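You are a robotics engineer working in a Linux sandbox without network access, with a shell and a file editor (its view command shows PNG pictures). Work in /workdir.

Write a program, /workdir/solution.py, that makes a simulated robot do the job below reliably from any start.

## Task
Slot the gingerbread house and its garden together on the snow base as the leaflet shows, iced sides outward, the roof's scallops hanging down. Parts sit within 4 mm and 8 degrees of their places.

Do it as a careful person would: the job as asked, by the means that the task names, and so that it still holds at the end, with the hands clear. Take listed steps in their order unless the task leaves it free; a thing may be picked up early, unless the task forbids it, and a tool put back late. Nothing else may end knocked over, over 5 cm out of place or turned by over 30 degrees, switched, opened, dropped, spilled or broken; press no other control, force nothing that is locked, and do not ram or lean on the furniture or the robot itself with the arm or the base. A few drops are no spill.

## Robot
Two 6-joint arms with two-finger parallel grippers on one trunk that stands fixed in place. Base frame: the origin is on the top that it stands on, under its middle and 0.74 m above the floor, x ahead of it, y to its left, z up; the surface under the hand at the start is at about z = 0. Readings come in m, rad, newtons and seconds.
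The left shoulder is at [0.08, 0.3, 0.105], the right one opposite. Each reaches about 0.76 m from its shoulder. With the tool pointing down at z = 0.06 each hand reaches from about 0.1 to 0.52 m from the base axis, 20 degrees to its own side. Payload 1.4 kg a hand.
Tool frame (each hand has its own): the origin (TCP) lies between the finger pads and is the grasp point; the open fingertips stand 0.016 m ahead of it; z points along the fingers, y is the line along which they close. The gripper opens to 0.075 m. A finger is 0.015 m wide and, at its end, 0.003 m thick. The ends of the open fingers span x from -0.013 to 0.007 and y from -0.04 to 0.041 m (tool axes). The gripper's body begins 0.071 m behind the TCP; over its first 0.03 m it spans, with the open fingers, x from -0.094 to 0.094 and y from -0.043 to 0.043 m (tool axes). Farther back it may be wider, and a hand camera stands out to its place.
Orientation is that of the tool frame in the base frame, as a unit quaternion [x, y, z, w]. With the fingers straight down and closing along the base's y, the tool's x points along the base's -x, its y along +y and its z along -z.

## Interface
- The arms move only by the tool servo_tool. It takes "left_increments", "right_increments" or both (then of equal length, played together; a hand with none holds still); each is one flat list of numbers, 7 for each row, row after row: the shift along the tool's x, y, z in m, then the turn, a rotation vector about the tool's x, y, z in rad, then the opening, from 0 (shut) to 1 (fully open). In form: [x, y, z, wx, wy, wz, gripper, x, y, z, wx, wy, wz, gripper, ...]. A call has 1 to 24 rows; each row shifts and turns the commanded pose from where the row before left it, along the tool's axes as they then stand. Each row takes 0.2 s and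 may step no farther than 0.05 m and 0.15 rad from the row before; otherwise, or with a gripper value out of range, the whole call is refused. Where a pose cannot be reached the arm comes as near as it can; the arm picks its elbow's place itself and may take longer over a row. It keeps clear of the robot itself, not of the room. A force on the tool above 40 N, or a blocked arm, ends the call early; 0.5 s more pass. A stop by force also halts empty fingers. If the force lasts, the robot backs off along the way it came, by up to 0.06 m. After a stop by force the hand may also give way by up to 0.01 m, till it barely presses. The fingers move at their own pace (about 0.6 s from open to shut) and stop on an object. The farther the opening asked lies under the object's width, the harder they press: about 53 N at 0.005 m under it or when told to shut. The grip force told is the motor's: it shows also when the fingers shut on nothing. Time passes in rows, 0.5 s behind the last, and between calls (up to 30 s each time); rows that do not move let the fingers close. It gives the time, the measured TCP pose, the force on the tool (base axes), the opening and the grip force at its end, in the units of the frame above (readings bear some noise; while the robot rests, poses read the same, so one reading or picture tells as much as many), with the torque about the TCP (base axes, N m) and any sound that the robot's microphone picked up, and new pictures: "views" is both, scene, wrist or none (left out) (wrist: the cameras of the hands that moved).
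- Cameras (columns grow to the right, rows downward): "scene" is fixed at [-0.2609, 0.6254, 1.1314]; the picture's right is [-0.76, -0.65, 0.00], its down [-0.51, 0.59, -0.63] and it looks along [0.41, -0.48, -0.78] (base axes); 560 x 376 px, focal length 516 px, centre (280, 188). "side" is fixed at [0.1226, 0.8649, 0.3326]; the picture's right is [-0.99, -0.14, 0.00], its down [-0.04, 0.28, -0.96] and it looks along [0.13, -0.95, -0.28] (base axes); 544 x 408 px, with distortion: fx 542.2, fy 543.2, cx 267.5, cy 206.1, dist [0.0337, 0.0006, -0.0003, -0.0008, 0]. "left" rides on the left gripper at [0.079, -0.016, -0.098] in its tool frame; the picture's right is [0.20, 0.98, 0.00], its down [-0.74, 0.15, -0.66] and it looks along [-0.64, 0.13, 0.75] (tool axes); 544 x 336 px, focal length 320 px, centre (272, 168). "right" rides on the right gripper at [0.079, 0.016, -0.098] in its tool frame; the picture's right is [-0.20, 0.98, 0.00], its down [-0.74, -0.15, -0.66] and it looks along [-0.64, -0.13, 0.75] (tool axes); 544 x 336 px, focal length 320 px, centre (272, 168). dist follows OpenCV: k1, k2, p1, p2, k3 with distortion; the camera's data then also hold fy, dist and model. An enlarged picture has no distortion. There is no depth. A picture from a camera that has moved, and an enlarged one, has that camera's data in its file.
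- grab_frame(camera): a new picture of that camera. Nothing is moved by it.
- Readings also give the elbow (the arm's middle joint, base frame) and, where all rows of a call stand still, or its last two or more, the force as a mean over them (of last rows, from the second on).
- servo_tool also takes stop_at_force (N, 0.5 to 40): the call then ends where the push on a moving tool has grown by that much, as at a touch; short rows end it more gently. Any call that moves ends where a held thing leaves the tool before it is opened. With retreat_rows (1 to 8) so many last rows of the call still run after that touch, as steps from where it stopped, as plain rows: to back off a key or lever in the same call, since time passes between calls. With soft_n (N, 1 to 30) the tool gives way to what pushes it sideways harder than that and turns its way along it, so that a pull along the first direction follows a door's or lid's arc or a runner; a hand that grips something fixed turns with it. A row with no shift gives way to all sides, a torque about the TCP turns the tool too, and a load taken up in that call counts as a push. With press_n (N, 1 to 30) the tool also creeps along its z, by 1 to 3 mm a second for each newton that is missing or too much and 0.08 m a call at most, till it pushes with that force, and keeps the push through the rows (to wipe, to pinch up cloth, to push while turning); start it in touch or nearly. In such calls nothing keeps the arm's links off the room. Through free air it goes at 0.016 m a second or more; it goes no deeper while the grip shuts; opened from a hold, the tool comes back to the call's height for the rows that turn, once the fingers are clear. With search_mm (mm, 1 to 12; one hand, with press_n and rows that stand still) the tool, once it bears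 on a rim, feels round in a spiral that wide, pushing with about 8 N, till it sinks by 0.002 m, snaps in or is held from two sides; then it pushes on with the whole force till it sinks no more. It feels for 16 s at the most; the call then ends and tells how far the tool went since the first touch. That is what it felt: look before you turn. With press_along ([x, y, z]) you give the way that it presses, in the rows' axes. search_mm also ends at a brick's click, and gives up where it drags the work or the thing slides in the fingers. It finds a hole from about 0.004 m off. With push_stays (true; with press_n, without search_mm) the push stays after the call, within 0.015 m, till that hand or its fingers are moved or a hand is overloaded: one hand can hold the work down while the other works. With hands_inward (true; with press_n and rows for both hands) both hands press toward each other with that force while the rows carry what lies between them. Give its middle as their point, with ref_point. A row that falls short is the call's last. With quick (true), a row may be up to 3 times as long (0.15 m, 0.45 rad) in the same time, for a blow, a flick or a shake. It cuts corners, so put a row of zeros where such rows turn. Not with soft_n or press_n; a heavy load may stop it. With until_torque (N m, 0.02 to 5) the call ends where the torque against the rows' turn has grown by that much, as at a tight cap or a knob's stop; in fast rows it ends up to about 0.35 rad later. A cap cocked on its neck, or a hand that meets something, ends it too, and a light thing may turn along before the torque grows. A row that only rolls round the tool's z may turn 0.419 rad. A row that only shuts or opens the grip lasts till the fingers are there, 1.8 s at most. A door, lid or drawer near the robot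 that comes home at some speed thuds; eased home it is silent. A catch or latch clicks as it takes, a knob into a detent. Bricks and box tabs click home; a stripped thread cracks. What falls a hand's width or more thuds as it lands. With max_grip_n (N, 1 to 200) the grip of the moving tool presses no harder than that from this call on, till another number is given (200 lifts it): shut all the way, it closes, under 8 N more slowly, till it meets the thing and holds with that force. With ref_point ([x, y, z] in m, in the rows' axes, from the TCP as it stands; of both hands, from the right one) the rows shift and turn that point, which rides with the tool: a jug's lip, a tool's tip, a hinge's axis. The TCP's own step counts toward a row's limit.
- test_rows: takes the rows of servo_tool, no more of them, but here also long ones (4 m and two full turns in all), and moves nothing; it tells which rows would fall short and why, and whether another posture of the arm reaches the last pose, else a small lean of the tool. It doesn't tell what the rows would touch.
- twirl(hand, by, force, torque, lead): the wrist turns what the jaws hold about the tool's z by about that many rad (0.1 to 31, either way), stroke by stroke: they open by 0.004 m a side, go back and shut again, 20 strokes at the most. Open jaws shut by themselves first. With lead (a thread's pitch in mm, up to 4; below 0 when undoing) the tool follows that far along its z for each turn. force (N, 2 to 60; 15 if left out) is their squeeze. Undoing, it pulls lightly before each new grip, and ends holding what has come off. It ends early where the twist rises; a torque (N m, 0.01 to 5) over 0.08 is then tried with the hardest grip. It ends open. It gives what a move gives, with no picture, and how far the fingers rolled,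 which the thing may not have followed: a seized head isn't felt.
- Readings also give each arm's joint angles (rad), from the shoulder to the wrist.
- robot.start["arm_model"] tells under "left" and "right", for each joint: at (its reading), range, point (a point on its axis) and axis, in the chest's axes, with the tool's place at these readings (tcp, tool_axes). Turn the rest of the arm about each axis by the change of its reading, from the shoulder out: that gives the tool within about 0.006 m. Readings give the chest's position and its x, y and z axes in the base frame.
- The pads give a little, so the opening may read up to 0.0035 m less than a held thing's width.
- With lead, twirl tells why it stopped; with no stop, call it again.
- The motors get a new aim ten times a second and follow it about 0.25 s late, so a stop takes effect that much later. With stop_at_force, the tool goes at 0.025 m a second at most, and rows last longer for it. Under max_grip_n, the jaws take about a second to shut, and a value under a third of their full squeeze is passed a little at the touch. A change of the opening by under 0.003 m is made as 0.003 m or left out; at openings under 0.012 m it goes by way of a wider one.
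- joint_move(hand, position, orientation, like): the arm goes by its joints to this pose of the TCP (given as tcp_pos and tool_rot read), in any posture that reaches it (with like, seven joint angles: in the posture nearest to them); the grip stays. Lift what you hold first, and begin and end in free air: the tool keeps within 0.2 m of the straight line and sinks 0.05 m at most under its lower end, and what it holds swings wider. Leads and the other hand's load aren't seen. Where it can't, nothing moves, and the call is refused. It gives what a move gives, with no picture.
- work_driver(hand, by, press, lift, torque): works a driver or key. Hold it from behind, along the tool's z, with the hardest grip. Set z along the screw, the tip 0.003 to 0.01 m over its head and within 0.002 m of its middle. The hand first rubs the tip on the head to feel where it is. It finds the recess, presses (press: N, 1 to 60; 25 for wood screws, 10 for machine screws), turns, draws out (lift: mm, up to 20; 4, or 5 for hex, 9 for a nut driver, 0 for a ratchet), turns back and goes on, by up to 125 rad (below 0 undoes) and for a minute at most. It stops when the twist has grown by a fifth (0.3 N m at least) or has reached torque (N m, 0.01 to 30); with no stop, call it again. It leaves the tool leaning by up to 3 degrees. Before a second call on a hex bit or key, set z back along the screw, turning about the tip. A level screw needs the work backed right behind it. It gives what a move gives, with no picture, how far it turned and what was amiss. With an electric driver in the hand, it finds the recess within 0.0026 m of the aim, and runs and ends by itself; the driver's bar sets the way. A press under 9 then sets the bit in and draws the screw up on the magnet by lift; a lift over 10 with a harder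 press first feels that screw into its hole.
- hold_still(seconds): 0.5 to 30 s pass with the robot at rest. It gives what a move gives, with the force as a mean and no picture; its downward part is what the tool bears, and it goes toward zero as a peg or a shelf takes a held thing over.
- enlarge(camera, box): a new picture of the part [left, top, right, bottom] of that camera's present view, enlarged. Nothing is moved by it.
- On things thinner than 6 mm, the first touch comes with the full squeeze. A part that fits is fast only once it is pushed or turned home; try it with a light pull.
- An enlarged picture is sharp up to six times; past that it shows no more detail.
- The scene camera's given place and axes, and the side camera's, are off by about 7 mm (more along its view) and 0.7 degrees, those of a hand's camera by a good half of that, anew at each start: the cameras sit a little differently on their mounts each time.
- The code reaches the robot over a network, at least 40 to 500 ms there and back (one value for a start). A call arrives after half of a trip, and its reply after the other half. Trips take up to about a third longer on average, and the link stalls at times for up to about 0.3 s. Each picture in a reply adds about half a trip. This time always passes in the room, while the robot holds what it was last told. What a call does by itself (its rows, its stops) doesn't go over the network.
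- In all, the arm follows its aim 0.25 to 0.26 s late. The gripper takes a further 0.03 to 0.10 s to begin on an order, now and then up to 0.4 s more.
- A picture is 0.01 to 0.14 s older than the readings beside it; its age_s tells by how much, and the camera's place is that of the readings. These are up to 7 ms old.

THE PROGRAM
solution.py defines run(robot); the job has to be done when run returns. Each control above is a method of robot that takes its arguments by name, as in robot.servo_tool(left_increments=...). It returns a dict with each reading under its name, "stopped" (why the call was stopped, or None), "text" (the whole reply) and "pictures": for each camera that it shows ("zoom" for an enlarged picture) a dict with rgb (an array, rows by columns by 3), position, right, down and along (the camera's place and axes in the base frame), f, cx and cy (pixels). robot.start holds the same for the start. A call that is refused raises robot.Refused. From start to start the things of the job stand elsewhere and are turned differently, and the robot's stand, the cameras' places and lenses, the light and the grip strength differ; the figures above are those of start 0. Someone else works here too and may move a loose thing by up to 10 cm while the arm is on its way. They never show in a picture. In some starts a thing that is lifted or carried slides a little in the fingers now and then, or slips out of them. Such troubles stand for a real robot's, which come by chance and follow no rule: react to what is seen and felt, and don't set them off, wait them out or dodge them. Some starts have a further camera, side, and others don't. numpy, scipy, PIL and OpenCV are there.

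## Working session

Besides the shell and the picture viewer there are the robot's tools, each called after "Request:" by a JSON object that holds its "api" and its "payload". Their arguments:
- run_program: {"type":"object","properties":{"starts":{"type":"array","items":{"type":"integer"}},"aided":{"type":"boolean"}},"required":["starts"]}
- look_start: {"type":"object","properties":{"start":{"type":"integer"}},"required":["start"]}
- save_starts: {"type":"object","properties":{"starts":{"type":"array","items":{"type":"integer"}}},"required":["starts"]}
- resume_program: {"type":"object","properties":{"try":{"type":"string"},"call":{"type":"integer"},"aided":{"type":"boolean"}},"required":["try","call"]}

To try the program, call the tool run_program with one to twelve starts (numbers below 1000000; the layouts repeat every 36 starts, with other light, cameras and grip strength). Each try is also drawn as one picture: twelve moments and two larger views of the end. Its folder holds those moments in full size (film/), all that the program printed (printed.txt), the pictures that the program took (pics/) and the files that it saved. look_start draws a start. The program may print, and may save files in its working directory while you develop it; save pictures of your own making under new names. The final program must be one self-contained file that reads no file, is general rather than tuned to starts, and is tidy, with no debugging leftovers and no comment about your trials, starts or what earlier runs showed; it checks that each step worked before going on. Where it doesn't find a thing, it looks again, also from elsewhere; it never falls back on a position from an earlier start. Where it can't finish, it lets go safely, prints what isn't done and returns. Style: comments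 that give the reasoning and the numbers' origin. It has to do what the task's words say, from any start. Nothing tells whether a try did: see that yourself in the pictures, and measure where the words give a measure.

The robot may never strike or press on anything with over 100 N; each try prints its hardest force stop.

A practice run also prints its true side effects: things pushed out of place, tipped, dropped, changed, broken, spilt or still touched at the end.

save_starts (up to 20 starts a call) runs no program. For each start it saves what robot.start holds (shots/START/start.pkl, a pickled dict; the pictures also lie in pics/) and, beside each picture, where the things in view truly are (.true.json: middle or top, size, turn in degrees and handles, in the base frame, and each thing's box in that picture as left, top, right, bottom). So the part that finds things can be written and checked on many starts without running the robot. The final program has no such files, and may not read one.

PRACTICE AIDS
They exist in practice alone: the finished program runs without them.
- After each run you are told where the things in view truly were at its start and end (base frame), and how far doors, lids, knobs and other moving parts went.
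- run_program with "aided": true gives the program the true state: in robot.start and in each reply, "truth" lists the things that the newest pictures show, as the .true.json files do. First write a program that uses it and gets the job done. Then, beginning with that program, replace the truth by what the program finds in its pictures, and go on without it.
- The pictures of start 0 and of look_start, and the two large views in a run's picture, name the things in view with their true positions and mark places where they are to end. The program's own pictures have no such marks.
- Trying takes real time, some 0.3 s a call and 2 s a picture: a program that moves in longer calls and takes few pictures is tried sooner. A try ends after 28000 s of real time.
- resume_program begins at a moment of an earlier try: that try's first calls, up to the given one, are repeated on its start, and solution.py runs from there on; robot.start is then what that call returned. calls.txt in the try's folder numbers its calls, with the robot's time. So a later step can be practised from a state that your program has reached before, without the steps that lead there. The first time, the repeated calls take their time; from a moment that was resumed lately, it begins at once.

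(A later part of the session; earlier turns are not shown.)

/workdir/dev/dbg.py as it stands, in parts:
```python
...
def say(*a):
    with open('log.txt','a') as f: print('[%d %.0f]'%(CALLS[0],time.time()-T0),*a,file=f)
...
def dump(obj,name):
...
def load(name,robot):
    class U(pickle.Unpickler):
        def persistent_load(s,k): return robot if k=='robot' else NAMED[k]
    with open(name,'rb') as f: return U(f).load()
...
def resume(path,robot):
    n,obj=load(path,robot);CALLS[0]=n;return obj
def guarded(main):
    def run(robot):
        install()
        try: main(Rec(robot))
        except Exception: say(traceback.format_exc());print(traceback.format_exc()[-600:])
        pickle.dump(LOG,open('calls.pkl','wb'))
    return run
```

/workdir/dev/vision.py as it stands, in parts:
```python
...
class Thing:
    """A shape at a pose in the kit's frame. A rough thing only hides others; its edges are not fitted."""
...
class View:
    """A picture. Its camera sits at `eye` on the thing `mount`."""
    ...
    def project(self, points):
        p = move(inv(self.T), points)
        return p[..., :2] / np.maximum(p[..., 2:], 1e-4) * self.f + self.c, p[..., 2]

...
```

```bash
cd /workdir/dev; cat plan.py dbg.py x.py build.py sh.py; cat ../runs/024_start11/log.txt | head -60
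```

```text
from arm import *
from scipy.sparse.csgraph import dijkstra
from scipy.spatial.distance import cdist
#--
# ---------------------------------------------------------------------------------------------------------------
# Planning: clearances, routes and grasps.
# ---------------------------------------------------------------------------------------------------------------
LEVERS = np.array([0.42, 0.42, 0.38, 0.28, 0.22, 0.13])  # about how far (m) the hand's outermost bits go per rad
SKINS = {kind: SHAPES[kind].skin() for kind in SHAPES if kind not in ('base', 'board')}


class Balls:
    """An arm that stands still, as an obstacle for the other."""

    def __init__(self, middles, radii):
        self.middles, self.radii = middles, radii
        self.corners = np.vstack([middles - radii[:, None], middles + radii[:, None]])

    def distance(self, points, within):
        result = np.full(len(points), np.inf)
        large = self.radii > 0.02
        for group in (large, ~large):
            middles, radii = self.middles[group], self.radii[group]
            rows = (np.maximum(middles.min(0) - points, points - middles.max(0)).max(1) < within + radii.max()).nonzero()[0]
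            for chunk in np.array_split(rows, len(rows) // 20000 + 1):
                result[chunk] = np.minimum(result[chunk], (cdist(points[chunk], middles) - radii).min(1, initial=np.inf))
        return result


def gaps(points, radii, things, most=0.02):
    """The least gap, up to `most`, between the things and each set of balls (the last two axes of `points`)."""
    flat, radii = points.reshape(-1, 3), np.broadcast_to(radii, points.shape[:-1]).ravel()
    within, gap = radii + most, np.full(len(flat), float(most))
    lows, highs = (flat - within[:, None]).T.copy(), (flat + within[:, None]).T.copy()
    for thing in things:
        box = move(thing.T, thing.shape.corners)
        near = ((lows < box.max(0)[:, None]) & (highs > box.min(0)[:, None])).all(0).nonzero()[0]
        if len(near):
            gap[near] = np.minimum(gap[near], thing.shape.distance(move(inv(thing.T), flat[near]), within[near]) - radii[near])
    return gap.reshape(points.shape[:-1]).min(-1)


def clearance(arm, q, opening, things, load=None, most=0.02):
    """The least gap for each row of joint angles. `load`: points in the tool's frame that ride along."""
    if not len(q):
        return np.zeros(0)
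    points, radii = arm.balls(q, opening)
    if load is not None:
        points, radii = np.concatenate([points, move(arm.frames(q)[:, 6], load)], 1), np.r_[radii, np.zeros(len(load))]
    # The first five balls are the arm's own foot and upper arm, which the hand may swing into.
    hand = np.r_[len(LINK_BALLS):len(LINK_BALLS) + 16, len(LINK_BALLS) + 16:len(radii):5]
    own = np.linalg.norm(points[:, hand, None] - points[:, None, :5], axis=3) - radii[hand, None] - radii[:5]
    return np.minimum(gaps(points[:, 2:], radii[2:], things, most), own.min((1, 2)))


def span(a, b):
    return np.linalg.norm((b - a) * LEVERS, axis=-1)


def route(arm, goal, things, load, margin=0.012):
    """Corners of a short free way in joint space, or None. Edges of a random map are tested only when they are wanted."""
    def gap(q):
        return clearance(arm, q, arm.opening, things, load)
    random = np.random.default_rng(0)
    ends = np.array([arm.q, goal])
    end_gaps = gap(ends)
    for count in (0, 150, 600):
        nodes = ends[0] + random.uniform(-0.1, 1.1, (count, 1)) * (ends[1] - ends[0])
        nodes = nodes + random.standard_normal((count, 6)) * random.uniform(0.02, 0.16, (count, 1)) / np.maximum(LEVERS, 0.25)
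        nodes = nodes[slack(nodes) > 0.06]
        nodes = np.vstack([ends, nodes[gap(nodes) > margin]])
        cost = span(nodes[:, None], nodes) + 0.03
        free = np.zeros(cost.shape, bool)
        for _ in range(150):
            length, previous = dijkstra(cost, indices=0, return_predecessors=True)
            if np.isinf(length[1]):
                break
            way = [1]
            while way[0]:
                way.insert(0, previous[way[0]])
            for i, j in zip(way, way[1:]):
                if not free[i, j]:
                    q = np.linspace(nodes[i], nodes[j], int(cost[i, j] / 0.009))
                    # An end may be tighter than the margin; the way has to widen from there.
                    wanted = np.minimum(margin, (end_gaps - 0.001 + 0.1 * span(q[:, None], ends)).min(1))
                    if (gap(q) < wanted).any():
                        cost[i, j] = cost[j, i] = np.inf
                        break
                    free[i, j] = free[j, i] = True
            else:
                return nodes[way]
    return None


class Grasps:
    """All ways to hold a kind of part. `poses[k, c]` is the tool in the part's frame for grasp c, turned by the part's
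    k-th symmetry. `cost` favours a grip over the part's middle, where a push from below doesn't swivel it."""

    def __init__(self, kind):
        shape = SHAPES[kind]
        self.symmetries = turn(2, np.arange(0, 2 * np.pi - 0.01, 2 * np.pi / dict(stick=24, gumdrop=24, chimney=4, ridge=2).get(kind, 1)))
        across_x, across_z = turn(2, np.pi / 2), turn(0, np.pi / 2)
        # A pinch: its middle (mm), a turn that brings y to its direction, its width, how far (mm) ahead of the TCP, a cost.
        if kind == 'stick':
            pinches = [((0, 0, z), np.eye(4), 10, ahead, abs(z - 42) / 60) for z in (26, 34, 42, 50) for ahead in (6, 12)]
        elif kind == 'gumdrop':
            pinches = [((0, 0, z), np.eye(4), 18, ahead, 0.0) for z in (9, 12) for ahead in (9, 13)]
        elif kind == 'chimney':
            pinches = [((0, 0, z), np.eye(4), 20, ahead, 0.0) for z in (14, 20, 26) for ahead in (7, 12)]
        elif kind == 'ridge':
            pinches = [((x, 0, 4), np.eye(4), 36, ahead, abs(x) / 40 + (ahead > 9) / 3) for x in range(-60, 61, 10) for ahead in (8, 13)]
            pinches += [((x, y, 4), across_z, 8, 11, 2 + abs(x) / 40) for x in (-67, 67) for y in (-10, 0, 10)]
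        else:
            grid = np.stack(np.meshgrid(np.arange(-66, 67, 6), np.arange(6, 118, 6)), -1).reshape(-1, 2)
            inside = -outside(shape.solids[0][0] * 1000, grid)
            pinches = [((0, -u, v), across_x, 7, 7, abs(u) / 30 + max(0, 9 - deep) / 4)
                       for (u, v), deep in zip(grid, inside) if deep > 4.9]
        rolls = (turn(1, np.radians(np.arange(0, 360, 15)))[:, None] @ turn(2, np.array([0, np.pi]))).reshape(-1, 4, 4)
        poses = np.concatenate([shift(np.array(p) / 1000) @ axis @ rolls @ shift(0, 0, -ahead / 1000) for p, axis, _, ahead, _ in pinches])
        width, ahead, cost = (np.repeat([pinch[k] for pinch in pinches], len(rolls)) for k in (2, 3, 4))
        # How far the part reaches back between the fingers: the hand has to back off that much to come free.
        back = -move(inv(poses), SKINS[kind])
        depth = np.where((back[..., 0] > -0.012) & (back[..., 0] < 0.03 + np.maximum(back[..., 2], 0)), back[..., 2], -1).max(1)
        keep = depth < 0.05
        self.poses, self.width, self.depth = self.symmetries[:, None] @ poses[keep], width[keep] / 1000, depth[keep]
        self.cost = cost[keep] + np.maximum(self.depth - 0.015, 0) * 25
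        self.opening = np.minimum(self.width + 0.014, 0.075)


def grasp_costs(arm, grasps, T, rise, things, chosen=None):
    """What it costs this arm to take or leave a part at T with each grasp (inf: it can't). The part is to go straight
    up by `rise`, and the open hand straight back."""
    tools = T @ grasps.poses
    ways = np.stack([tools, tools @ shift(np.outer(grasps.depth + 0.026, (0, 0, -1))), shift(0, 0, rise) @ tools], -3)
    q = arm.joints(ways)
    room = slack(q).min(-1)
    cost = np.where(room > 0.05, 8 * np.maximum(0.2 - room, 0) + 0.4 * (1 + tools[..., 2, 2]), np.inf)
    if chosen is not None:
        cost[:, ~chosen] = np.inf
    for opening in np.unique(grasps.opening):
        for step in (q[..., 0, :], q[..., 1, :], (q[..., 0, :] + q[..., 1, :]) / 2, q[..., 2, :]):
            rows = np.isfinite(cost) & (grasps.opening == opening)
            gap = clearance(arm, step[rows], opening, things, most=0.008)
            cost[rows] += np.where(gap > 0.001, (0.008 - gap) ** 2 * 30000, np.inf)
    return cost
from cell import *
#--
import pickle,time,os,sys,traceback,copy
np.set_printoptions(precision=1,suppress=True,linewidth=220)
LOG=[];NF=[0];T0=time.time()
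def say(*a):
    with open('log.txt','a') as f: print('[%d %.0f]'%(CALLS[0],time.time()-T0),*a,file=f)
CALLS=[0]
class Rec:
    def __init__(s,robot): s.r=robot;s.start=robot.start;s.Refused=robot.Refused;s.last=None
    def __getattr__(s,n):
        if n.startswith('__'): raise AttributeError(n)
        def f(**k):
            CALLS[0]+=1
            r=getattr(s.r,n)(**k);s.last=r
            LOG.append((CALLS[0],n,k,{a:b for a,b in r.items() if a!='pictures'}))
            if r.get('stopped') or 'sound' in r['text'] or 'heard' in r['text']: say('REPLY',r.get('stopped'),[l for l in r['text'].splitlines() if 'sound' in l or 'heard' in l])
            return r
        return f
def overlay(fit,k=0,scale=1.5):
    p=fit.probes[k];v=p.view
    im=cv2.resize(np.ascontiguousarray(v.rgb[:,:,::-1]),None,fx=scale,fy=scale,interpolation=cv2.INTER_CUBIC)
    if len(p.px):
        at=p.linearise([])[0];found,score=p.peaks(at,1.0)
        good=(score>0.65)&(np.abs(found-at)<1.2)
        for q,g in zip(p.px+p.normal*at[:,None],good):
            cv2.circle(im,tuple(np.rint(((q+0.5)*scale-0.5)*16).astype(int)),14,(0,255,0) if g else (255,0,255),-1,cv2.LINE_AA,4)
    return im
def dump(obj,name):
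    class P(pickle.Pickler):
        def persistent_id(s,o):
            if isinstance(o,Rec) or type(o).__name__=='FakeRobot': return 'robot'
            for k,v in NAMED.items():
                if o is v: return k
        def reducer_override(s,o):
            if type(o) is View: return (_mkview,({k:v for k,v in o.__dict__.items() if k not in('log','mount')},),{'mount':o.mount})
            return NotImplemented
    with open(name,'wb') as f: P(f).dump(obj)
def _mkview(d):
    v=View.__new__(View);v.__dict__.update(d);v.log=np.log(v.rgb.astype(np.float32)+12);return v
NAMED={**{'S_'+k:v for k,v in SHAPES.items()},'POLE':POLE,'ROOM':ROOM,**{'L%d'%k:v for k,v in LINK_SHAPES.items()},**{'c_'+c.__name__:c for c in(Thing,View,Tie,Shape,Arm,Cell,Grasps,Balls)},'mk':_mkview}
def load(name,robot):
    class U(pickle.Unpickler):
        def persistent_load(s,k): return robot if k=='robot' else NAMED[k]
    with open(name,'rb') as f: return U(f).load()
_fit=Cell.fit
def fit_(self,views,*a,**k):
    NF[0]+=1;dump((self,views,a,k),'f%03d.pkl'%NF[0])
    self.scenery();before={arm.hand:arm.tool() for arm in self.arms.values()};seats={h:getattr(x,'seat',None) for h,x in self.arms.items()}
    t=time.time();f=_fit(self,views,*a,**k)
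    s='fit %d %.1fs'%(NF[0],time.time()-t)
    for v in views: s+=' | %s f%.0f %d %.2f d%s'%(v.mount.name,v.f,*f.support(view=v),twist(inv(before[v.mount.name])@v.mount.T)*1e3 if v.mount.name in before else '')
    for th in f.free:
        if th.name in SHAPES: s+='\n      %s %d %.2f at %s sd %s'%(th.name,*f.support(th),show(th.T),np.sqrt(np.diag(f.spread(th)))*1e3)
    for h,x in self.arms.items():
        if x.held: s+=' seat d%s'%(twist(x.seat@inv(seats[h]))*1e3)
    say(s)
    ims=[overlay(f,i) for i in range(len(views))];H=max(i.shape[0] for i in ims)
    cv2.imwrite('f%03d.jpg'%NF[0],np.hstack([np.pad(i,((0,H-i.shape[0]),(0,0),(0,0))) for i in ims]))
    return f
def show(T): return '%s %s'%(T[:3,3]*1e3,Rot.from_matrix(T[:3,:3]).as_euler('xyz',degrees=True))
def install(): Cell.fit=fit_
def checkpoint(obj,tag):
    dump((CALLS[0],obj),'c_%s.pkl'%tag);say('CHECKPOINT',tag,'call',CALLS[0])
def resume(path,robot):
    n,obj=load(path,robot);CALLS[0]=n;return obj
def guarded(main):
    def run(robot):
        install()
        try: main(Rec(robot))
        except Exception: say(traceback.format_exc());print(traceback.format_exc()[-600:])
        pickle.dump(LOG,open('calls.pkl','wb'))
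    return run
from dbg import *
#--
def main(robot):
    cell=Cell(robot);cell.wake();L,R=cell.arms['left'],cell.arms['right']
    rng=np.random.default_rng(1)
    def g(A,*ws,**k):
        A.grip=ws[-1]/75;h=A.hand
        r=robot.servo_tool(**{h+'_increments':sum([[0,0,0,0,0,0,w/75] for w in ws],[])},**k)
        if r['stopped']: A.read(r);A.command=A.measured
        return round(r[h+'_opening']*1e3,1),r[h+'_finger_force'],'crash' in r['text']
    def test(A,part,G,op,ws,sc=.4):
        g(A,op,max_grip_n=200)
        cell.travel(A,A.joints(part.T@G@shift(0,0,-.05)),.015)
        cell.fit([cell.picture(A.hand)]);A.slide(part.T@G@shift(0,0,-.035));cell.fit([cell.picture(A.hand)])
        A.slide(part.T@G);say(part.name,'miss',A.settle(part.T@G,np.zeros(3))*1e3);A.relax()
        out=[]
        for f,via,w in ws:
            A.grip=op/75
            A.slide(part.T@G@screw(sc*rng.normal(size=6)*[.001,.001,.001,.012,.012,.012]))
            A.grip=via/75;A.relax()
            pass;a=g(A,round(w,2));out.append('%s%.1f/%.1f'%('%g>'%w if op>30 else '',*a[:2]))
            if a[2]: break
        say(ws[0],*out)
        g(A,op);A.slide(A.tool()@shift(0,0,-.04))
    P=cell.parts
    G=shift(0,0,.056)@turn(2,-np.pi/2)@turn(1,.25)@DOWN@shift(0,0,-.007)
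    test(L,P[0],G,14,[(200,10.3,7.1)]*25,1)
    test(L,P[1],G,14,[(200,10.1,6.9)]*25)
    test(L,P[2],G,14,[(200,9.9,6.7)]*25)
    test(L,P[3],G,14,[(200,14,6.9)]*25)
    test(L,P[10],shift(0,0,.004)@turn(1,-.2)@DOWN@shift(0,0,-.011),50,[(200,v+3.1,v) for v in np.arange(36.4,34,-.1).round(2)])
run=guarded(main)
import sys,re
mods=['kin','shape','vision','model','arm','plan','cell']+sys.argv[1:]
head='''import cv2
import numpy as np
from scipy.sparse.csgraph import dijkstra
from scipy.spatial.distance import cdist
from scipy.spatial.transform import Rotation as Rot
'''
out=head
for m in mods:
    s=open(f'/workdir/dev/{m}.py').read()
    out+='\n\n'+s.split('#--\n',1)[1].strip('\n')+'\n'
open('/workdir/solution.py','w').write(out)
print(len(out.splitlines()),'lines')
import sys,cv2
from v import sheet
# usage: sh.py dir cols scale n1 n2 ...
d=sys.argv[1]
ims=[]
for n in sys.argv[4:]:
    im=cv2.imread(f'{d}/f{int(n):03d}.jpg' if n.isdigit() else f'{d}/{n}');cv2.putText(im,n,(4,20),0,.7,(0,255,255),2);ims.append(im)
sheet(ims,int(sys.argv[2]),'/tmp/a.png',float(sys.argv[3]))
[4 6] fit 1 0.1s | left f320 127 0.79 d[ -4.7  -2.8  -8.5  -2.1 -49.   42. ]
[8 10] fit 2 0.1s | right f320 224 0.73 d[ 0.5 -3.2 -3.2 35.5 -2.1 -7. ]
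[11 15] fit 3 0.2s | left f320 469 0.85 d[ -7.6  -4.7   4.3  -5.2 -15.8  -8.2]
[13 16] fit 4 0.1s | left f320 464 0.83 d[ 0.5 -0.1  0.3  0.7  0.   2. ]
[16 19] wall miss [-0.2  0.5 -0.8 -2.1 -2.   0.3]
[56 79] REPLY None ['heard: crash']
[56 79] (200, 10.3, 7.1) 7.1/1.2 6.9/3.2 7.7/0.0 7.4/1.6 7.7/0.1 7.1/3.0 7.0/3.8 7.6/0.1 7.3/1.9 6.9/3.3 7.0/2.7 7.7/0.1 8.0/0.0
[61 86] fit 5 0.1s | left f320 474 0.72 d[ 0.3  0.3  0.3 -0.8  1.  -1.3]
[63 88] fit 6 0.1s | left f320 480 0.71 d[-0.2 -0.2  0.  -0.2  1.7  2. ]
[67 91] wall miss [ 0.5  0.5 -0.6 -2.7  1.9  2. ]
[128 193] REPLY None ['heard: crash']
[128 193] (200, 10.1, 6.9) 7.1/0.2 6.9/3.6 7.0/2.7 7.7/0.1 7.1/0.4 6.9/4.2 7.6/0.1 7.3/0.9 7.0/1.6 7.0/1.2 7.1/1.5 7.1/0.0 6.9/2.9 7.6/0.1 6.9/1.9 7.6/0.0 7.8/0.0 7.6/0.1 6.9/4.3 2.8/6.1
[133 199] fit 7 0.1s | left f320 477 0.63 d[-0.5 -0.1 -0.3 -1.1 -1.   0.8]
[135 201] fit 8 0.1s | left f320 474 0.62 d[-0.3 -0.5  0.   0.9 -0.   1.9]
[137 203] roof miss [-0.1  0.5 -0.2 -0.1 -1.5  1.5]
[159 246] REPLY None ['heard: crash']
[159 246] (200, 9.9, 6.7) 6.9/5.6 6.9/2.4 6.9/6.0 7.4/0.0 7.0/1.1 7.0/0.8 6.0/0.1
[164 258] fit 9 0.0s | left f320 343 0.47 d[ 0.7 -0.9  0.6  1.3  0.7  0.8]
[164 258] Traceback (most recent call last):
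  File "solution.py", line 1314, in run
    try: main(Rec(robot))
         ~~~~^^^^^^^^^^^^
  File "solution.py", line 1347, in main
    test(L,P[3],G,14,[(200,14,6.9)]*25)
    ~~~~^^^^^^^^^^^^^^^^^^^^^^^^^^^^^^^
  File "solution.py", line 1331, in test
    cell.fit([cell.picture(A.hand)]);A.slide(part.T@G@shift(0,0,-.035));cell.fit([cell.picture(A.hand)])
                                     ~~~~~~~^^^^^^^^^^^^^^^^^^^^^^^^^^^
  File "solution.py", line 889, in slide
    return self.trace(between(self.tool(), T, count), **options)
           ~~~~~~~~~~^^^^^^^^^^^^^^^^^^^^^^^^^^^^^^^^^^^^^^^^^^^
  File "solution.py", line 894, in trace
    raise Stopped('out of reach')
<run_path>.Stopped: out of reach
```

```bash
cd /workdir/runs; for r in 013 014 015 016 017 018 019 020 021 022; do echo "== $r"; grep -v "fit \|miss\|CHECK\|^      " ${r}_*/log.txt | cut -c1-420 | head -24; done
```

```text
== 013
[30 1] grasp 0.5036598013111928 [-0.  -1.8 66.8] [-180.   15.  -90.] 0.0052474487139159
[38 15] REPLY None ['heard: crash']
[38 15] t: 82.1
left_tcp_pos: [0.2384, 0.2457, 0.0784]
left_tool_rot: [0.709, -0.696, -0.083, -0.078]
left_wrist_force: [0.2, -0.5, -0.6]
left_mean force: [-0.4, 0.11, -0.45]
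left_wrist_torque: [-0.01, -0.01, -0.01]
left_opening: 0.0
left_finger_force: 37.8
left_joint angles: [0.267, -0.304, 0.0, 2.244, 1.271, 1.789, 1.862]
left_elbow: [0.0031, 0.316, 0.357]
right_tcp_pos: [0.2397, -0.2568, 0.1721]
right_tool_rot: [-0.176, 0.971, -0.097, 0.131]
right_wrist_force: [1.8, 0.6, 0.3]
right_mean force: [1.15, 1.03, 1.79]
right_wrist_torque: [0.03, 0.05, 0.01]
right_opening: 0.0751
right_finger_force: 0.1
right_joint angles: [0.452, -0.347, 0.0, 1.925, 1.36, 1.827, 0.068]
right_elbow: [-0.0029, -0.3309, 0.3531]
left joints allow a turn about the tool's z of: [4.189, -0.175]
chest position: [0.0, 0.0001, 0.1049]
chest axes: [[1.0, 0.0, 0.0], [0.0, 1.0, 0.0], [0.0, 0.0, 1.0]]
== 014
[2 15] 3 82.1 (0.0068, 2.1) 0.0068 2.0
[5 22] 5 86.5 (0.0068, 5.3) 0.0068 5.2
[8 29] 7 91.0 (0.0068, 5.9) 0.0068 5.8
[11 35] 8 95.6 (0.0068, 6.0) 0.0068 5.8
[14 42] 10 100.0 (0.0068, 6.8) 0.0068 6.0
[16 46] REPLY None ['heard: crash']
[17 49] 12 104.7 (0.0, 41.2) 0.0 41.0
== 015
[1 3] REPLY None ['heard: crash']
[2 4] 4 82.3 (0.0, 0.3) 0.0 0.2
[2 4] t: 83.6
left_tcp_pos: [0.2394, 0.2459, 0.0785]
left_tool_rot: [0.71, -0.695, -0.082, -0.08]
left_wrist_force: [-0.5, 0.8, 0.4]
left_mean force: [-0.78, 0.04, -0.15]
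left_wrist_torque: [-0.01, 0.06, -0.03]
left_opening: 0.0
left_finger_force: 0.2
left_joint angles: [0.267, -0.304, 0.0, 2.244, 1.269, 1.791, 1.868]
left_elbow: [0.003, 0.3161, 0.357]
right_tcp_pos: [0.2394, -0.2569, 0.1721]
right_tool_rot: [-0.176, 0.971, -0.097, 0.131]
right_wrist_force: [1.8, 0.6, 1.8]
right_mean force: [1.17, 1.01, 1.54]
right_wrist_torque: [0.02, 0.07, 0.04]
right_opening: 0.0751
right_finger_force: 0.1
right_joint angles: [0.452, -0.347, 0.0, 1.925, 1.36, 1.829, 0.068]
right_elbow: [-0.0029, -0.3309, 0.3532]
left joints allow a turn about the tool's z of: [4.189, -0.175]
chest position: [0.0, 0.0001, 0.1049]
chest axes: [[1.0, 0.0, 0.0], [0.0, 1.0, 0.0], [0.0, 0.0, 1.0]]
== 016
[37 11] pos 7.5 (6.8, 1.5) (6.8, 2.0)
[40 14] pos 7 (7.9, 0.1) (7.9, 0.2)
[43 19] pos 6.6 (6.8, 5.3) (6.8, 5.4)
[46 23] pos 6.2 (6.8, 6.3) (6.8, 6.1)
[48 26] REPLY stopped in row 1 (left hand): the held thing left the tool; the commanded pose is now the measured one ['heard: crash']
[48 26] Traceback (most recent call last):
  File "solution.py", line 1314, in run
    try: main(Rec(robot))
  File "solution.py", line 1333, in main
    a=g(w);say('pos',w,a,g(w,3))
  File "solution.py", line 1324, in g
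    L.grip=w/75;r=L.send([L.q]*n,**k);return r['left_opening']*1e3,r['left_finger_force']
  File "solution.py", line 871, in send
    raise Stopped(reply['stopped'] or 'out of reach')
<run_path>.Stopped: stopped in row 1 (left hand): the held thing left the tool; the commanded pose is now the measured one

== 017
[37 9] REPLY None ['heard: crash']
[37 9] near (6.8, 1.4, 1.4) (0.0, 37.1, 1.4)
[50 23] raise 3 (11.0, 0.0, 0.9) (6.8, 4.8, 1.2)
[52 27] raise 4 (6.8, 4.6, 0.9) (6.8, 4.5, 1.3)
[54 31] raise 6 (6.8, 4.7, 0.9) (6.8, 4.6, 1.3)
[55 33] REPLY stopped in row 1 (left hand): the held thing left the tool; the commanded pose is now the measured one ['heard: crash']
[56 35] raise 7.9 (0.0, 1.5, 0.8) (0.0, 1.4, 1.3)
[65 45] lim4 (11.0, 0.1, 0.9)
[67 50] lim4 (6.8, 6.3, 1.4)
[69 56] REPLY None ['heard: crash']
[69 56] lim4 (0.0, 0.1, 1.9)
[82 70] lim2 (6.8, 5.3, 1.4)
[84 74] lim2 (6.8, 5.5, 1.7)
[86 77] lim2 (6.8, 5.7, 1.4)
[88 84] lim2 (6.8, 5.7, 1.7)
[90 91] lim2 (6.8, 6.5, 1.7)
[92 97] lim2 (6.8, 5.5, 1.7)
[94 103] REPLY None ['heard: crash']
[94 103] lim2 (6.3, 37.2, 1.9)
[96 109] lim2 (6.5, 27.4, 1.9)
[98 114] lim2 (6.5, 24.2, 1.7)
[100 120] lim2 (6.1, 43.0, 1.9)
== 018
[32 1] 14>14.2/0.1,14.0/0.1(68.4) 7>6.7/0.1,6.1/0.1(1.1)
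[34 3] 14>13.7/0.1,14.2/0.0(1.3) 7>7.2/0.2,6.5/0.1(1.1)
[36 4] 14>14.2/0.1,14.6/0.0(0.9) 7>6.3/0.1,7.0/0.1(1.1)
[38 5] 14>14.2/0.0,14.0/0.1(1.1) 7>6.7/0.0,7.9/0.1(1.2)
[40 6] 14>13.7/0.1,14.0/0.1(0.9) 6.5>7.2/0.0,5.9/0.0(1.1)
[42 7] 14>14.2/0.0,13.9/0.0(1.1) 6>6.5/0.0,5.8/0.1(1.1)
[44 8] 14>14.4/0.2,13.9/0.0(0.9) 5.5>4.9/0.1,5.8/0.0(1.1)
[46 10] 14>13.9/0.1,13.7/0.1(1.1) 5>5.8/0.2,5.2/0.0(1.1)
[48 11] 14>13.9/0.1,14.2/0.0(1.0) 4>3.4/0.2,4.7/0.0(1.1)
[50 12] 14>14.6/0.0,13.7/0.1(1.1) 3>3.1/0.0,3.2/0.0(1.1)
[52 13] 14>14.0/0.0,14.2/0.0(1.1) 2>2.0/0.0,2.5/0.1(1.0)
[54 14] 14>14.0/0.2,14.6/0.1(1.1) 1>0.0/40.4,0.0/35.7(1.1)
[58 17] 11>11.0/0.1,11.0/0.1(1.1) 7>6.7/0.0,7.9/0.0(1.1) 11>10.6/0.0,11.0/0.1(1.4) 7>7.0/0.1,7.7/0.0(1.3)
[62 19] 17>16.9/0.2,16.7/0.0(1.1) 7>5.9/0.0,7.7/0.0(1.0) 17>16.9/0.1,16.7/0.0(1.1) 7>6.1/0.1,7.4/0.0(1.1)
[66 22] 21>21.1/0.0,21.4/0.1(1.1) 7>6.1/0.0,6.8/0.0(1.0) 21>21.1/0.1,20.9/0.1(1.1) 7>6.3/0.0,7.6/0.0(1.1)
[70 25] 30>30.2/0.0,29.5/0.2(1.1) 7>6.5/0.0,7.0/0.0(1.1) 30>29.5/0.0,30.1/0.0(1.5) 7>7.0/0.1,6.1/0.0(1.1)
[86 34] 20>20.0/0.0,20.2/0.0(1.1) 19>20.0/0.1,20.2/0.1(0.8) 18>16.9/0.0,17.3/0.1(1.4) 17>16.9/0.0,17.3/0.2(0.9) 16>16.9/0.0,17.3/0.0(0.9) 15>14.0/0.0,14.2/0.1(0.9) 14>14.0/0.2,14.2/0.1(0.9) 13>14.0/0.0,14.2/0.0(0.8) 12>11.0/0.1,11.2/0.0(1.5) 11>11.0/0.1,11.2/0.1(0.8) 10>10.1/0.0,10.3/0.0(1.3) 9>10.1/0.0,10.3/0.1(1.1) 8>7.9/0.0,8.5/0.1(1.4) 7>7.9/0.1,8.5/0.1(0.9) 6>5.8/0.0,6.7/0.0(1.3) 5>5.8/0.1,6.7/0.0(0.9)
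[92 39] 20>19.8/0.1,19.6/0.1(1.1) 8>8.3/0.2,7.2/0.0(2.0) 20>20.2/0.1,20.2/0.1(1.1) 8>7.6/0.0,8.5/0.1(2.0) 20>20.5/0.1,20.5/0.2(1.1) 8>7.4/0.1,7.0/0.1(2.0)
[96 47] REPLY None ['heard: crash']
[102 56] [ -2.2   2.6   0.4 -10.7 -10.1  -5.7]
[104 67] 31>31.7/1.9(1.1) 25>30.4/26.2(5.6)
[106 78] 31>31.3/0.0(1.5) 24.5>30.4/31.5(5.7)
[108 89] 31>31.3/0.1(1.5) 24>30.4/32.1(5.7)
[110 99] 31>31.5/1.0(1.4) 23.5>30.4/36.8(5.7)
== 019
[62 34] REPLY stopped in row 1 (left hand): the held thing left the tool; the commanded pose is now the measured one ['heard: crash']
[62 34] 7.0>7.0/2.0 6.9>6.8/2.3 6.8>7.7/0.0 6.7>7.6/0.1 6.6>6.8/5.7 6.5>6.8/3.6 6.4>6.8/5.2 6.3>6.8/6.1 6.2>6.8/6.2 6.1>6.8/6.4 6.0>6.8/6.4 5.9>6.8/6.1 5.8>5.9/0.0
[84 59] REPLY None ['heard: crash']
[84 59] 7.0>7.7/0.0 6.9>7.2/0.4 6.8>6.8/3.2 6.7>7.0/2.3 6.6>6.8/4.6 6.5>7.4/0.1 6.4>5.9/0.2
[118 109] REPLY stopped in row 1 (left hand): the held thing left the tool; the commanded pose is now the measured one ['heard: crash']
[118 109] 7.0>7.9/0.0 6.9>7.7/0.1 6.8>7.6/0.0 6.7>6.8/5.1 6.6>6.8/5.9 6.5>6.8/3.0 6.4>6.8/6.0 6.3>6.8/6.4 6.2>6.8/6.2 6.1>6.8/6.4 6.0>6.8/6.0 5.9>6.8/5.8 5.8>5.9/0.0
[140 147] REPLY None ['heard: crash']
[140 147] 7.0>7.7/0.1 6.9>7.4/0.0 6.8>7.0/1.2 6.7>6.8/5.2 6.6>6.8/6.5 6.5>6.3/43.0
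== 020
[43 15] REPLY stopped in row 1 (left hand): the held thing left the tool; the commanded pose is now the measured one ['heard: crash']
[43 15] 36.2>36.0/0.4 35.5>35.8/4.8 34.8>34.6/0.0
[80 80] 10.2>10.1/0.7 9.5>9.0/24.0 8.8>9.4/7.4 8.1>8.8/30.5 7.4>8.8/32.2 6.7>8.8/35.8 6.0>9.0/36.0 5.3>9.0/38.2 4.6>8.6/46.5 3.9>8.8/29.6 3.2>8.8/28.0 2.5>9.0/38.6
[92 99] REPLY None ['heard: crash']
[92 99] 6.1>5.9/0.2
[102 114] REPLY stopped in row 1 (left hand): the held thing left the tool; the commanded pose is now the measured one ['heard: crash']
[102 114] 6.1>5.9/0.0
== 021
[42 14] REPLY stopped in row 1 (left hand): the held thing left the tool; the commanded pose is now the measured one ['heard: crash']
[42 14] 2:0>28.6/0.1
[116 115] 2:9.5>9.2/15.5 2:9.5>9.2/16.0 2:9>9.2/18.0 2:9>9.2/16.1 2:8>9.2/11.9 2:8>8.8/43.5 2:7>9.5/6.0 2:7>8.6/44.2 2:0>8.6/45.1 2:0>9.5/6.3 5:9.5>9.5/3.6 5:9.5>10.6/0.1 5:9>8.6/53.3 5:9>9.4/10.0 5:8>9.2/28.1 5:8>9.0/18.9 5:7>9.4/6.7 5:7>8.6/44.2 5:0>9.4/6.9 5:0>8.6/44.6 12:9.5>10.1/0.2 12:9.5>9.7/2.2 12:9>9.4/6.4 12:9>9.5/3.5 12:8>9.2/10.2 12:8>9.0/30.7 12:7>8.8/30.2 12:7>9.4/7.6 12:0>8.8/30.6 12:0>9.0/30.7
[129 130] REPLY None ['heard: crash']
[129 130] 5:6.2>5.9/0.1
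[179 206] 2:6.2>6.8/4.3 2:6.2>6.8/5.8 2:6.2>6.8/6.0 2:6.2>6.8/5.9 2:6.2>6.8/6.4 2:6.2>6.8/6.2 2:6.2>6.8/6.6 2:6.2>6.8/6.3 2:6.2>6.8/6.6 2:6.2>6.8/5.7 2:6.2>6.8/6.2 2:6.2>6.8/6.1 2:6.2>6.8/6.4 2:6.2>6.8/7.0 2:6.2>6.8/5.5 2:6.2>6.8/6.3 2:6.2>6.8/5.8 2:6.2>6.8/5.8 2:6.2>6.8/5.6 2:6.2>6.8/6.3
[247 307] 200:7>7.6/0.0 200:7>7.0/1.0 200:7>7.0/2.1 200:7>7.0/2.1 200:7>6.8/2.4 200:7>6.8/2.4 200:7>7.2/0.0 200:7>6.8/2.2 200:7>7.2/0.0 200:7>6.8/2.8 200:7>7.2/0.1 200:7>6.8/2.3 200:7>7.2/0.1 200:7>6.8/2.2 200:7>7.7/0.1 200:7>7.4/0.0 200:7>7.0/1.6 200:7>7.7/0.1 200:7>7.0/1.0 200:7>6.8/4.8 200:7>6.8/3.6 200:7>7.0/2.3 200:7>7.2/0.1 200:7>6.8/2.3 200:7>7.0/1.7 200:7>7.0/2.0 200:7>7.7/0.1 200:7>7.4/0.1 200:7>7.0/0.7 200:
[301 374] 5:7>6.8/5.0 5:7>6.8/5.6 5:7>6.8/5.6 5:7>6.8/6.1 5:7>6.8/5.8 5:7>6.8/5.9 5:7>6.8/6.2 5:7>6.8/5.8 5:7>6.8/6.2 5:7>6.8/6.1 5:7>6.8/6.4 5:7>6.8/6.4 5:7>6.8/5.9 5:7>6.8/5.8 5:7>6.8/6.0 5:7>6.8/6.1 5:7>6.8/6.2 5:7>6.8/6.5 5:7>6.8/6.3 5:7>6.8/5.5
== 022
[36 7] [ 0.8  0.   0.1 -0.4  3.  -2.1]
[54 31] 10.2 10.1/1.3(1.1) 10.1/0.3(1.0) 10.1/0.2(1.1) 10.1/0.2(1.1) | moving 10.1/0.2(1.4)>10.1/0.0 10.1/0.0(0.9)>10.1/0.1 10.1/0.0(0.8)>10.1/0.0
[71 55] 10 10.1/0.0(1.0) 10.1/0.1(1.2) 10.1/0.0(0.9) 10.1/0.0(1.1) | moving 10.1/0.0(1.3)>10.1/0.0 10.1/0.0(0.9)>10.1/0.1 10.1/0.1(1.3)>10.1/0.0
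[88 80] 9.8 10.1/0.0(1.0) 10.1/0.1(0.9) 10.1/0.0(1.1) 10.1/0.0(0.9) | moving 10.1/0.1(1.4)>10.1/0.0 10.1/0.1(1.4)>10.1/0.1 10.1/0.0(1.4)>10.1/0.0
[105 106] 9.6 10.1/0.1(1.1) 10.1/0.1(0.9) 10.1/0.2(1.0) 10.1/0.0(1.1) | moving 10.1/0.1(0.9)>10.1/0.1 10.1/0.2(1.4)>10.1/0.1 10.3/0.4(0.9)>10.3/0.3
[122 130] 9.4 10.3/0.1(1.0) 10.3/0.0(0.9) 10.3/0.1(1.0) 10.3/0.0(0.9) | moving 9.5/5.5(1.4)>9.5/5.9 9.5/3.6(1.4)>9.5/3.4 9.7/2.5(1.0)>9.7/2.5
[139 155] 9.2 8.8/28.2(1.9) 8.8/27.4(1.8) 8.8/27.3(0.8) 8.8/28.9(1.9) | moving 10.6/0.1(1.5)>9.5/4.2 9.4/28.0(1.4)>8.8/26.9 9.2/28.0(1.5)>13.0/0.1
[143 161] REPLY stopped in row 1 (right hand): the held thing left the tool; the commanded pose is now the measured one []
[145 164] REPLY stopped in row 1 (right hand): the held thing left the tool; the commanded pose is now the measured one []
[156 178] 9 9.5/3.9(1.8) 9.7/4.2(1.2) 12.8/0.1(1.2) 8.8/27.7(0.9) | moving 9.9/0.9(1.5)>8.8/27.0 9.9/0.8(1.3)>8.8/27.2 9.5/5.0(0.9)>9.5/4.9
[173 202] 8.5 8.8/28.9(1.7) 9.4/8.2(1.1) 8.8/30.6(1.3) 9.4/8.9(1.1) | moving 8.8/29.7(1.4)>8.8/29.4 9.4/8.4(1.4)>9.4/8.7 8.8/30.3(1.3)>8.8/30.1
[190 228] 8 9.4/8.4(1.1) 8.8/30.7(1.3) 9.4/8.6(1.0) 8.8/30.6(0.9) | moving 9.4/8.8(1.4)>9.4/8.2 8.8/30.2(1.4)>8.8/30.0 9.4/9.0(1.4)>9.4/8.6
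[207 250] 7 8.8/34.6(1.1) 8.8/31.7(1.1) 8.8/32.8(1.3) 8.8/31.8(1.0) | moving 8.8/31.4(0.9)>8.8/31.1 8.8/32.3(1.4)>8.8/32.6 8.8/32.6(1.4)>8.8/32.3
```

```bash
cd /workdir/runs; python3 -c "
import pickle
L=pickle.load(open('024_start11/calls.pkl','rb'))
for c in L:
    if c[1]=='grab_frame': print(c[3]);break
for c in L:
    if c[0] in (52,53,54,55,56,57,126,127,128,129,158,159,160): print(c[0],c[1],[round(x*75,2) for x in c[2].get('left_increments',[])[6::7]],c[3]['t'],c[3]['left_opening'],c[3]['left_finger_force'],c[3]['left_tcp_pos'],c[3]['left_wrist_force'])
print(L[55][3].keys())
"; for r in 023_start11 023_start4 024_start4; do grep -v "fit \|miss\|CHECK\|^      " $r/log.txt | cut -c1-400 | head -12; done; cat ../dev/old/x*23* 2>/dev/null | head -5; ls ../dev/old
```

```text
{'stopped': None, 'text': 'taken', 'taken': ''}
52 servo_tool [10.3] 62.7 0.0099 0.1 [0.2419, 0.2602, 0.0787] [-0.9, 0.7, -0.2]
53 servo_tool [7.1] 64.0 0.0077 0.1 [0.242, 0.2603, 0.0787] [-1.3, 0.1, -1.0]
54 servo_tool [14.0] 65.3 0.0137 0.1 [0.2431, 0.2581, 0.0772] [-0.1, -0.3, -2.2]
55 servo_tool [10.3] 66.6 0.0106 0.0 [0.243, 0.2584, 0.0775] [-0.5, -0.1, 0.5]
56 servo_tool [7.1] 68.0 0.008 0.0 [0.2411, 0.2584, 0.0779] [-0.8, 0.5, -0.1]
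57 servo_tool [14.0] 69.0 0.014 0.1 [0.2411, 0.2584, 0.078] [0.7, 0.1, -0.5]
126 servo_tool [14.0] 154.7 0.0139 0.0 [0.3077, 0.2572, 0.0751] [3.1, -1.5, 0.5]
127 servo_tool [10.1] 156.0 0.0099 0.0 [0.3074, 0.2576, 0.0752] [0.4, -0.4, 0.4]
128 servo_tool [6.9] 157.1 0.0028 6.1 [0.3087, 0.2572, 0.075] [0.0, 0.3, -0.8]
129 servo_tool [14.0] 157.9 0.014 0.1 [0.3087, 0.2573, 0.075] [-0.3, -0.4, -1.3]
158 servo_tool [9.9] 196.4 0.0099 0.1 [0.3883, 0.2553, 0.0758] [0.8, -1.3, -0.2]
159 servo_tool [6.7] 197.9 0.006 0.1 [0.3891, 0.2549, 0.0757] [-0.6, 0.1, -0.3]
160 servo_tool [14.0] 198.9 0.014 0.0 [0.3891, 0.2549, 0.0757] [0.4, 0.9, -0.2]
dict_keys(['stopped', 'text', 't', 'left_tcp_pos', 'left_tool_rot', 'left_wrist_force', 'left_mean force', 'left_wrist_torque', 'left_opening', 'left_finger_force', 'left_joint angles', 'left_elbow', 'right_tcp_pos', 'right_tool_rot', 'right_wrist_force', 'right_mean force', 'right_wrist_torque', 'right_opening', 'right_finger_force', 'right_joint angles', 'right_elbow', "left joints allow a turn about the tool's z of", 'chest position', 'chest axes', 'head pan, tilt', 'heard'])
[97 111] REPLY None ['heard: crash']
[97 111] (2, 11, 7.2) 6.9/7.1 6.9/5.6 7.8/0.1 6.9/6.9 6.9/6.0 6.9/6.0 6.9/6.2 6.9/4.9 6.9/4.8 11.8/0.0 7.0/1.1 6.9/4.0 6.9/5.8 6.9/5.9 6.9/5.9 8.0/0.1
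[186 216] REPLY None ['heard: crash']
[186 216] (5, 11, 7.2) 7.8/0.0 6.9/5.6 6.9/6.2 6.9/5.9 8.0/0.1 6.9/4.7 7.8/0.1 7.6/0.1 7.6/0.1 7.4/0.0 7.0/0.6 7.1/0.0 8.5/0.0 7.6/0.0 7.4/2.2 7.1/0.0
[189 219] Traceback (most recent call last):
  File "solution.py", line 1314, in run
    try: main(Rec(robot))
  File "solution.py", line 1345, in main
    test(L,P[10],shift(0,0,.004)@turn(1,-.2)@DOWN@shift(0,0,-.011),50,[(200,v,v-1.6) for v in np.arange(39,36,-.15).round(2)])
    ~~~~^^^^^^^^^^^^^^^^^^^^^^^^^^^^^^^^^^^^^^^^^^^^^^^^^^^^^^^^^^^^^^^^^^^^^^^^^^^^^^^^^^^^^^^^^^^^^^^^^^^^^^^^^^^^^^^^^^^^^^
  File "solution.py", line 1330, in test
    cell.travel(A,A.joints(part.T@G@shift(0,0,-.06)),.02)
[27 28] REPLY None ['heard: crash']
[27 28] (2, 11, 7.2) 7.3/0.7 6.6/0.1
[79 92] REPLY None ['heard: crash']
[79 92] (5, 11, 7.2) 7.5/0.2 7.0/2.6 11.9/0.6 6.8/8.3 6.8/6.5 6.8/6.4 6.8/6.3 7.9/0.0
[82 96] Traceback (most recent call last):
  File "solution.py", line 1314, in run
    try: main(Rec(robot))
  File "solution.py", line 1345, in main
    test(L,P[10],shift(0,0,.004)@turn(1,-.2)@DOWN@shift(0,0,-.011),50,[(200,v,v-1.6) for v in np.arange(39,36,-.15).round(2)])
    ~~~~^^^^^^^^^^^^^^^^^^^^^^^^^^^^^^^^^^^^^^^^^^^^^^^^^^^^^^^^^^^^^^^^^^^^^^^^^^^^^^^^^^^^^^^^^^^^^^^^^^^^^^^^^^^^^^^^^^^^^^
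  File "solution.py", line 1330, in test
    cell.travel(A,A.joints(part.T@G@shift(0,0,-.06)),.02)
[35 50] REPLY None ['heard: crash']
[35 50] (200, 10.3, 7.1) 7.5/0.1 7.0/1.5 7.3/1.8 7.0/2.2 6.8/3.2 7.9/0.1
[69 106] REPLY None ['heard: crash']
[69 106] (200, 10.1, 6.9) 6.8/4.3 7.0/2.4 6.8/3.7 7.7/0.2 7.0/1.1 6.8/4.1 5.9/0.1
[86 127] REPLY None ['heard: crash']
[86 127] (200, 9.9, 6.7) 6.8/4.8 5.9/0.0
[107 150] REPLY None ['heard: crash']
[107 150] (200, 14, 6.9) 6.8/5.1 6.4/35.7
[151 203] REPLY stopped in row 1 (left hand): the held thing left the tool; the commanded pose is now the measured one ['heard: crash']
[151 203] (200, np.float64(39.5), np.float64(36.4)) 36.4>36.3/0.1 36.3>36.3/0.0 36.2>36.3/0.0 36.1>36.3/0.0 36>36.3/0.0 35.9>36.3/0.0 35.8>35.9/3.1 35.7>36.1/1.0 35.6>36.1/0.4 35.5>35.9/4.2 35.4>35.2/50.9
P.json
cal0.py
cal1.py
cal2.py
cal3.pkl
cal3.py
cal4.py
cal5.py
cam11.pkl
kin0.py
kin1.py
model0.py
x1.py
x2.py
```

```bash
cd /workdir; cat > dev/x.py <<'EOF'
from dbg import *
#--
def main(robot):
    cell=resume('/workdir/runs/022_start0/c_a.pkl',robot);R=cell.arms['right']
    R.lens=pickle.load(open('/workdir/shots/0/start.pkl','rb'))['pictures']['right']
    whole=View(R.lens,Thing('t',None),R.eye)
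    c=whole.project(np.array([0,0,0.0]))[0]
    box=[int(c[0]-55),int(c[1]-34),int(c[0]+55),int(c[1]+34)]
    sg=[1]
    def g(w,mv=False,**k):
        sg[0]*=-1
        r=robot.servo_tool(right_increments=[0,0,.0002*sg[0]*mv,0,0,0,w/75],**k)
        return r
    out=[]
    def trial(w0,w,lim,n=14):
        g(w0,max_grip_n=lim);r0=robot.hold_still(seconds=1.0)
        p0=robot.enlarge(camera='right',box=box)['pictures']['zoom']
        t0=robot.hold_still(seconds=.5)['t']
        r=g(w,True)
        ps=[robot.enlarge(camera='right',box=box)['pictures']['zoom'] for k in range(n)]
        e=robot.hold_still(seconds=.5)
        say(w0,w,lim,'|',r0['right_opening'],'t',round(r['t']-t0,1),r['right_opening'],r['right_finger_force'],'end',round(e['t']-r['t'],1),e['right_opening'],e['right_finger_force'])
        out.append((w0,w,lim,r0['right_opening'],r['right_opening'],e['right_opening'],e['t']-r['t'],[p0]+ps))
        pickle.dump(out,open('tc.pkl','wb'))
    for a in [(14,9.2,200),(14,9.2,200),(14,8,200),(14,8,200),(14,0,5),(14,0,5),(40,0,5),(40,0,5),(75,0,5),(14,9.5,5),(14,9.5,5),(40,0,10)]: trial(*a)
run=guarded(main)
EOF
cd dev; python3 build.py dbg x
```

```text
1343 lines
```

Request:
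{"api": "resume_program", "payload": {"try": "022_start0", "call": 37}}

```text
start 0: the program ran to its end; ended at 212 s after 240 calls; force stops 0; side effects: gb stick0 is still touched; picture: runs/025_start0/film.png
truly, at the start (base frame, m): gingerbread side wall middle [0.24, 0.25, 0.047], turned -90.0 degrees; gingerbread side wall middle [0.31, 0.25, 0.047], turned -90.0 degrees; gingerbread door gable middle [0.4, -0.2, 0.071], turned -90.0 degrees; gingerbread window gable middle [0.475, -0.2, 0.071], turned -90.0 degrees; gingerbread roof panel middle [0.39, 0.25, 0.045], turned -90.0 degrees; gingerbread roof panel middle [0.465, 0.25, 0.045], turned -90.0 degrees; gingerbread ridge strip middle [0.3, 0.392, 0.026], turned -90.0 degrees; gingerbread chimney middle [0.29, -0.421, 0.01], turned -2.0 degrees; gumdrop middle [0.371, -0.233, 0.02], turned -55.0 degrees; peppermint stick middle [0.385, -0.345, 0.042], turned -90.0 degrees; gingerbread fence middle [0.24, -0.155, 0.03], turned -90.0 degrees; gumdrop middle [0.486, -0.354, 0.02], turned -74.0 degrees; peppermint stick middle [0.455, -0.345, 0.042], turned -90.0 degrees; gingerbread fence middle [0.24, -0.245, 0.03], turned -90.0 degrees; gingerbread fir tree middle [0.32, -0.155, 0.05], turned -90.0 degrees; gingerbread man middle [0.32, -0.24, 0.047], turned -90.0 degrees
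truly, at the end (base frame, m): gingerbread side wall middle [0.24, 0.25, 0.047], turned -90.0 degrees; gingerbread side wall middle [0.31, 0.25, 0.047], turned -90.0 degrees; gingerbread door gable middle [0.4, -0.2, 0.071], turned -90.0 degrees; gingerbread window gable middle [0.475, -0.2, 0.071], turned -90.0 degrees; gingerbread roof panel middle [0.39, 0.25, 0.045], turned -90.0 degrees; gingerbread roof panel middle [0.465, 0.25, 0.045], turned -90.0 degrees; gingerbread ridge strip middle [0.3, 0.392, 0.026], turned -90.0 degrees; gingerbread chimney middle [0.29, -0.421, 0.01], turned -2.0 degrees; gumdrop middle [0.371, -0.233, 0.02], turned -54.0 degrees; peppermint stick middle [0.385, -0.344, 0.042], turned -91.0 degrees; gingerbread fence middle [0.24, -0.155, 0.03], turned -90.0 degrees; gumdrop middle [0.486, -0.354, 0.02], turned -74.0 degrees; peppermint stick middle [0.455, -0.345, 0.042], turned -90.0 degrees; gingerbread fence middle [0.24, -0.245, 0.03], turned -90.0 degrees; gingerbread fir tree middle [0.32, -0.155, 0.05], turned -90.0 degrees; gingerbread man middle [0.32, -0.24, 0.047], turned -90.0 degrees
```

```bash
cd /workdir; cat runs/025_start0/log.txt; python3 -c "
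import pickle,cv2,numpy as np
o=pickle.load(open('runs/025_start0/tc.pkl','rb'))
ps=o[0][-1];print(ps[0].keys(),[p.get('age_s') for p in ps])
cv2.imwrite('/tmp/a.png',np.hstack([ps[0]['rgb'],ps[-1]['rgb']])[:,:,::-1])
"
```

```text
[57 20] 14 9.2 200 | 0.014 t 1.9 0.0094 27.7 end 4.8 0.0095 28.8
[77 35] 14 9.2 200 | 0.0139 t 1.9 0.0088 26.5 end 4.8 0.0097 3.0
[97 50] 14 8 200 | 0.0139 t 1.2 0.0094 9.1 end 5.0 0.0094 8.3
[117 65] 14 8 200 | 0.0142 t 0.9 0.0088 30.1 end 4.7 0.0088 29.3
[137 81] 14 0 5 | 0.0139 t 1.3 0.0088 27.2 end 4.7 0.0088 27.2
[157 96] 14 0 5 | 0.0139 t 1.3 0.0088 27.2 end 4.6 0.0088 26.7
[177 112] 40 0 5 | 0.04 t 3.1 0.0088 27.0 end 4.9 0.0088 27.0
[197 129] 40 0 5 | 0.04 t 2.9 0.0094 8.6 end 4.9 0.0094 7.9
[217 146] 75 0 5 | 0.0751 t 5.2 0.0094 6.9 end 4.8 0.0094 6.8
[237 160] 14 9.5 5 | 0.0144 t 1.1 0.0104 0.0 end 4.7 0.0104 0.0
[257 175] 14 9.5 5 | 0.0144 t 1.1 0.0104 0.0 end 4.7 0.0104 0.1
[277 190] 40 0 10 | 0.0403 t 2.9 0.0088 21.2 end 4.8 0.0088 22.2
dict_keys(['position', 'right', 'down', 'along', 'f', 'cx', 'cy', 'age_s', 'rgb']) [0.042, 0.049, 0.051, 0.034, 0.027, 0.039, 0.022, 0.038, 0.044, 0.033, 0.039, 0.031, 0.047, 0.03, 0.023]
```

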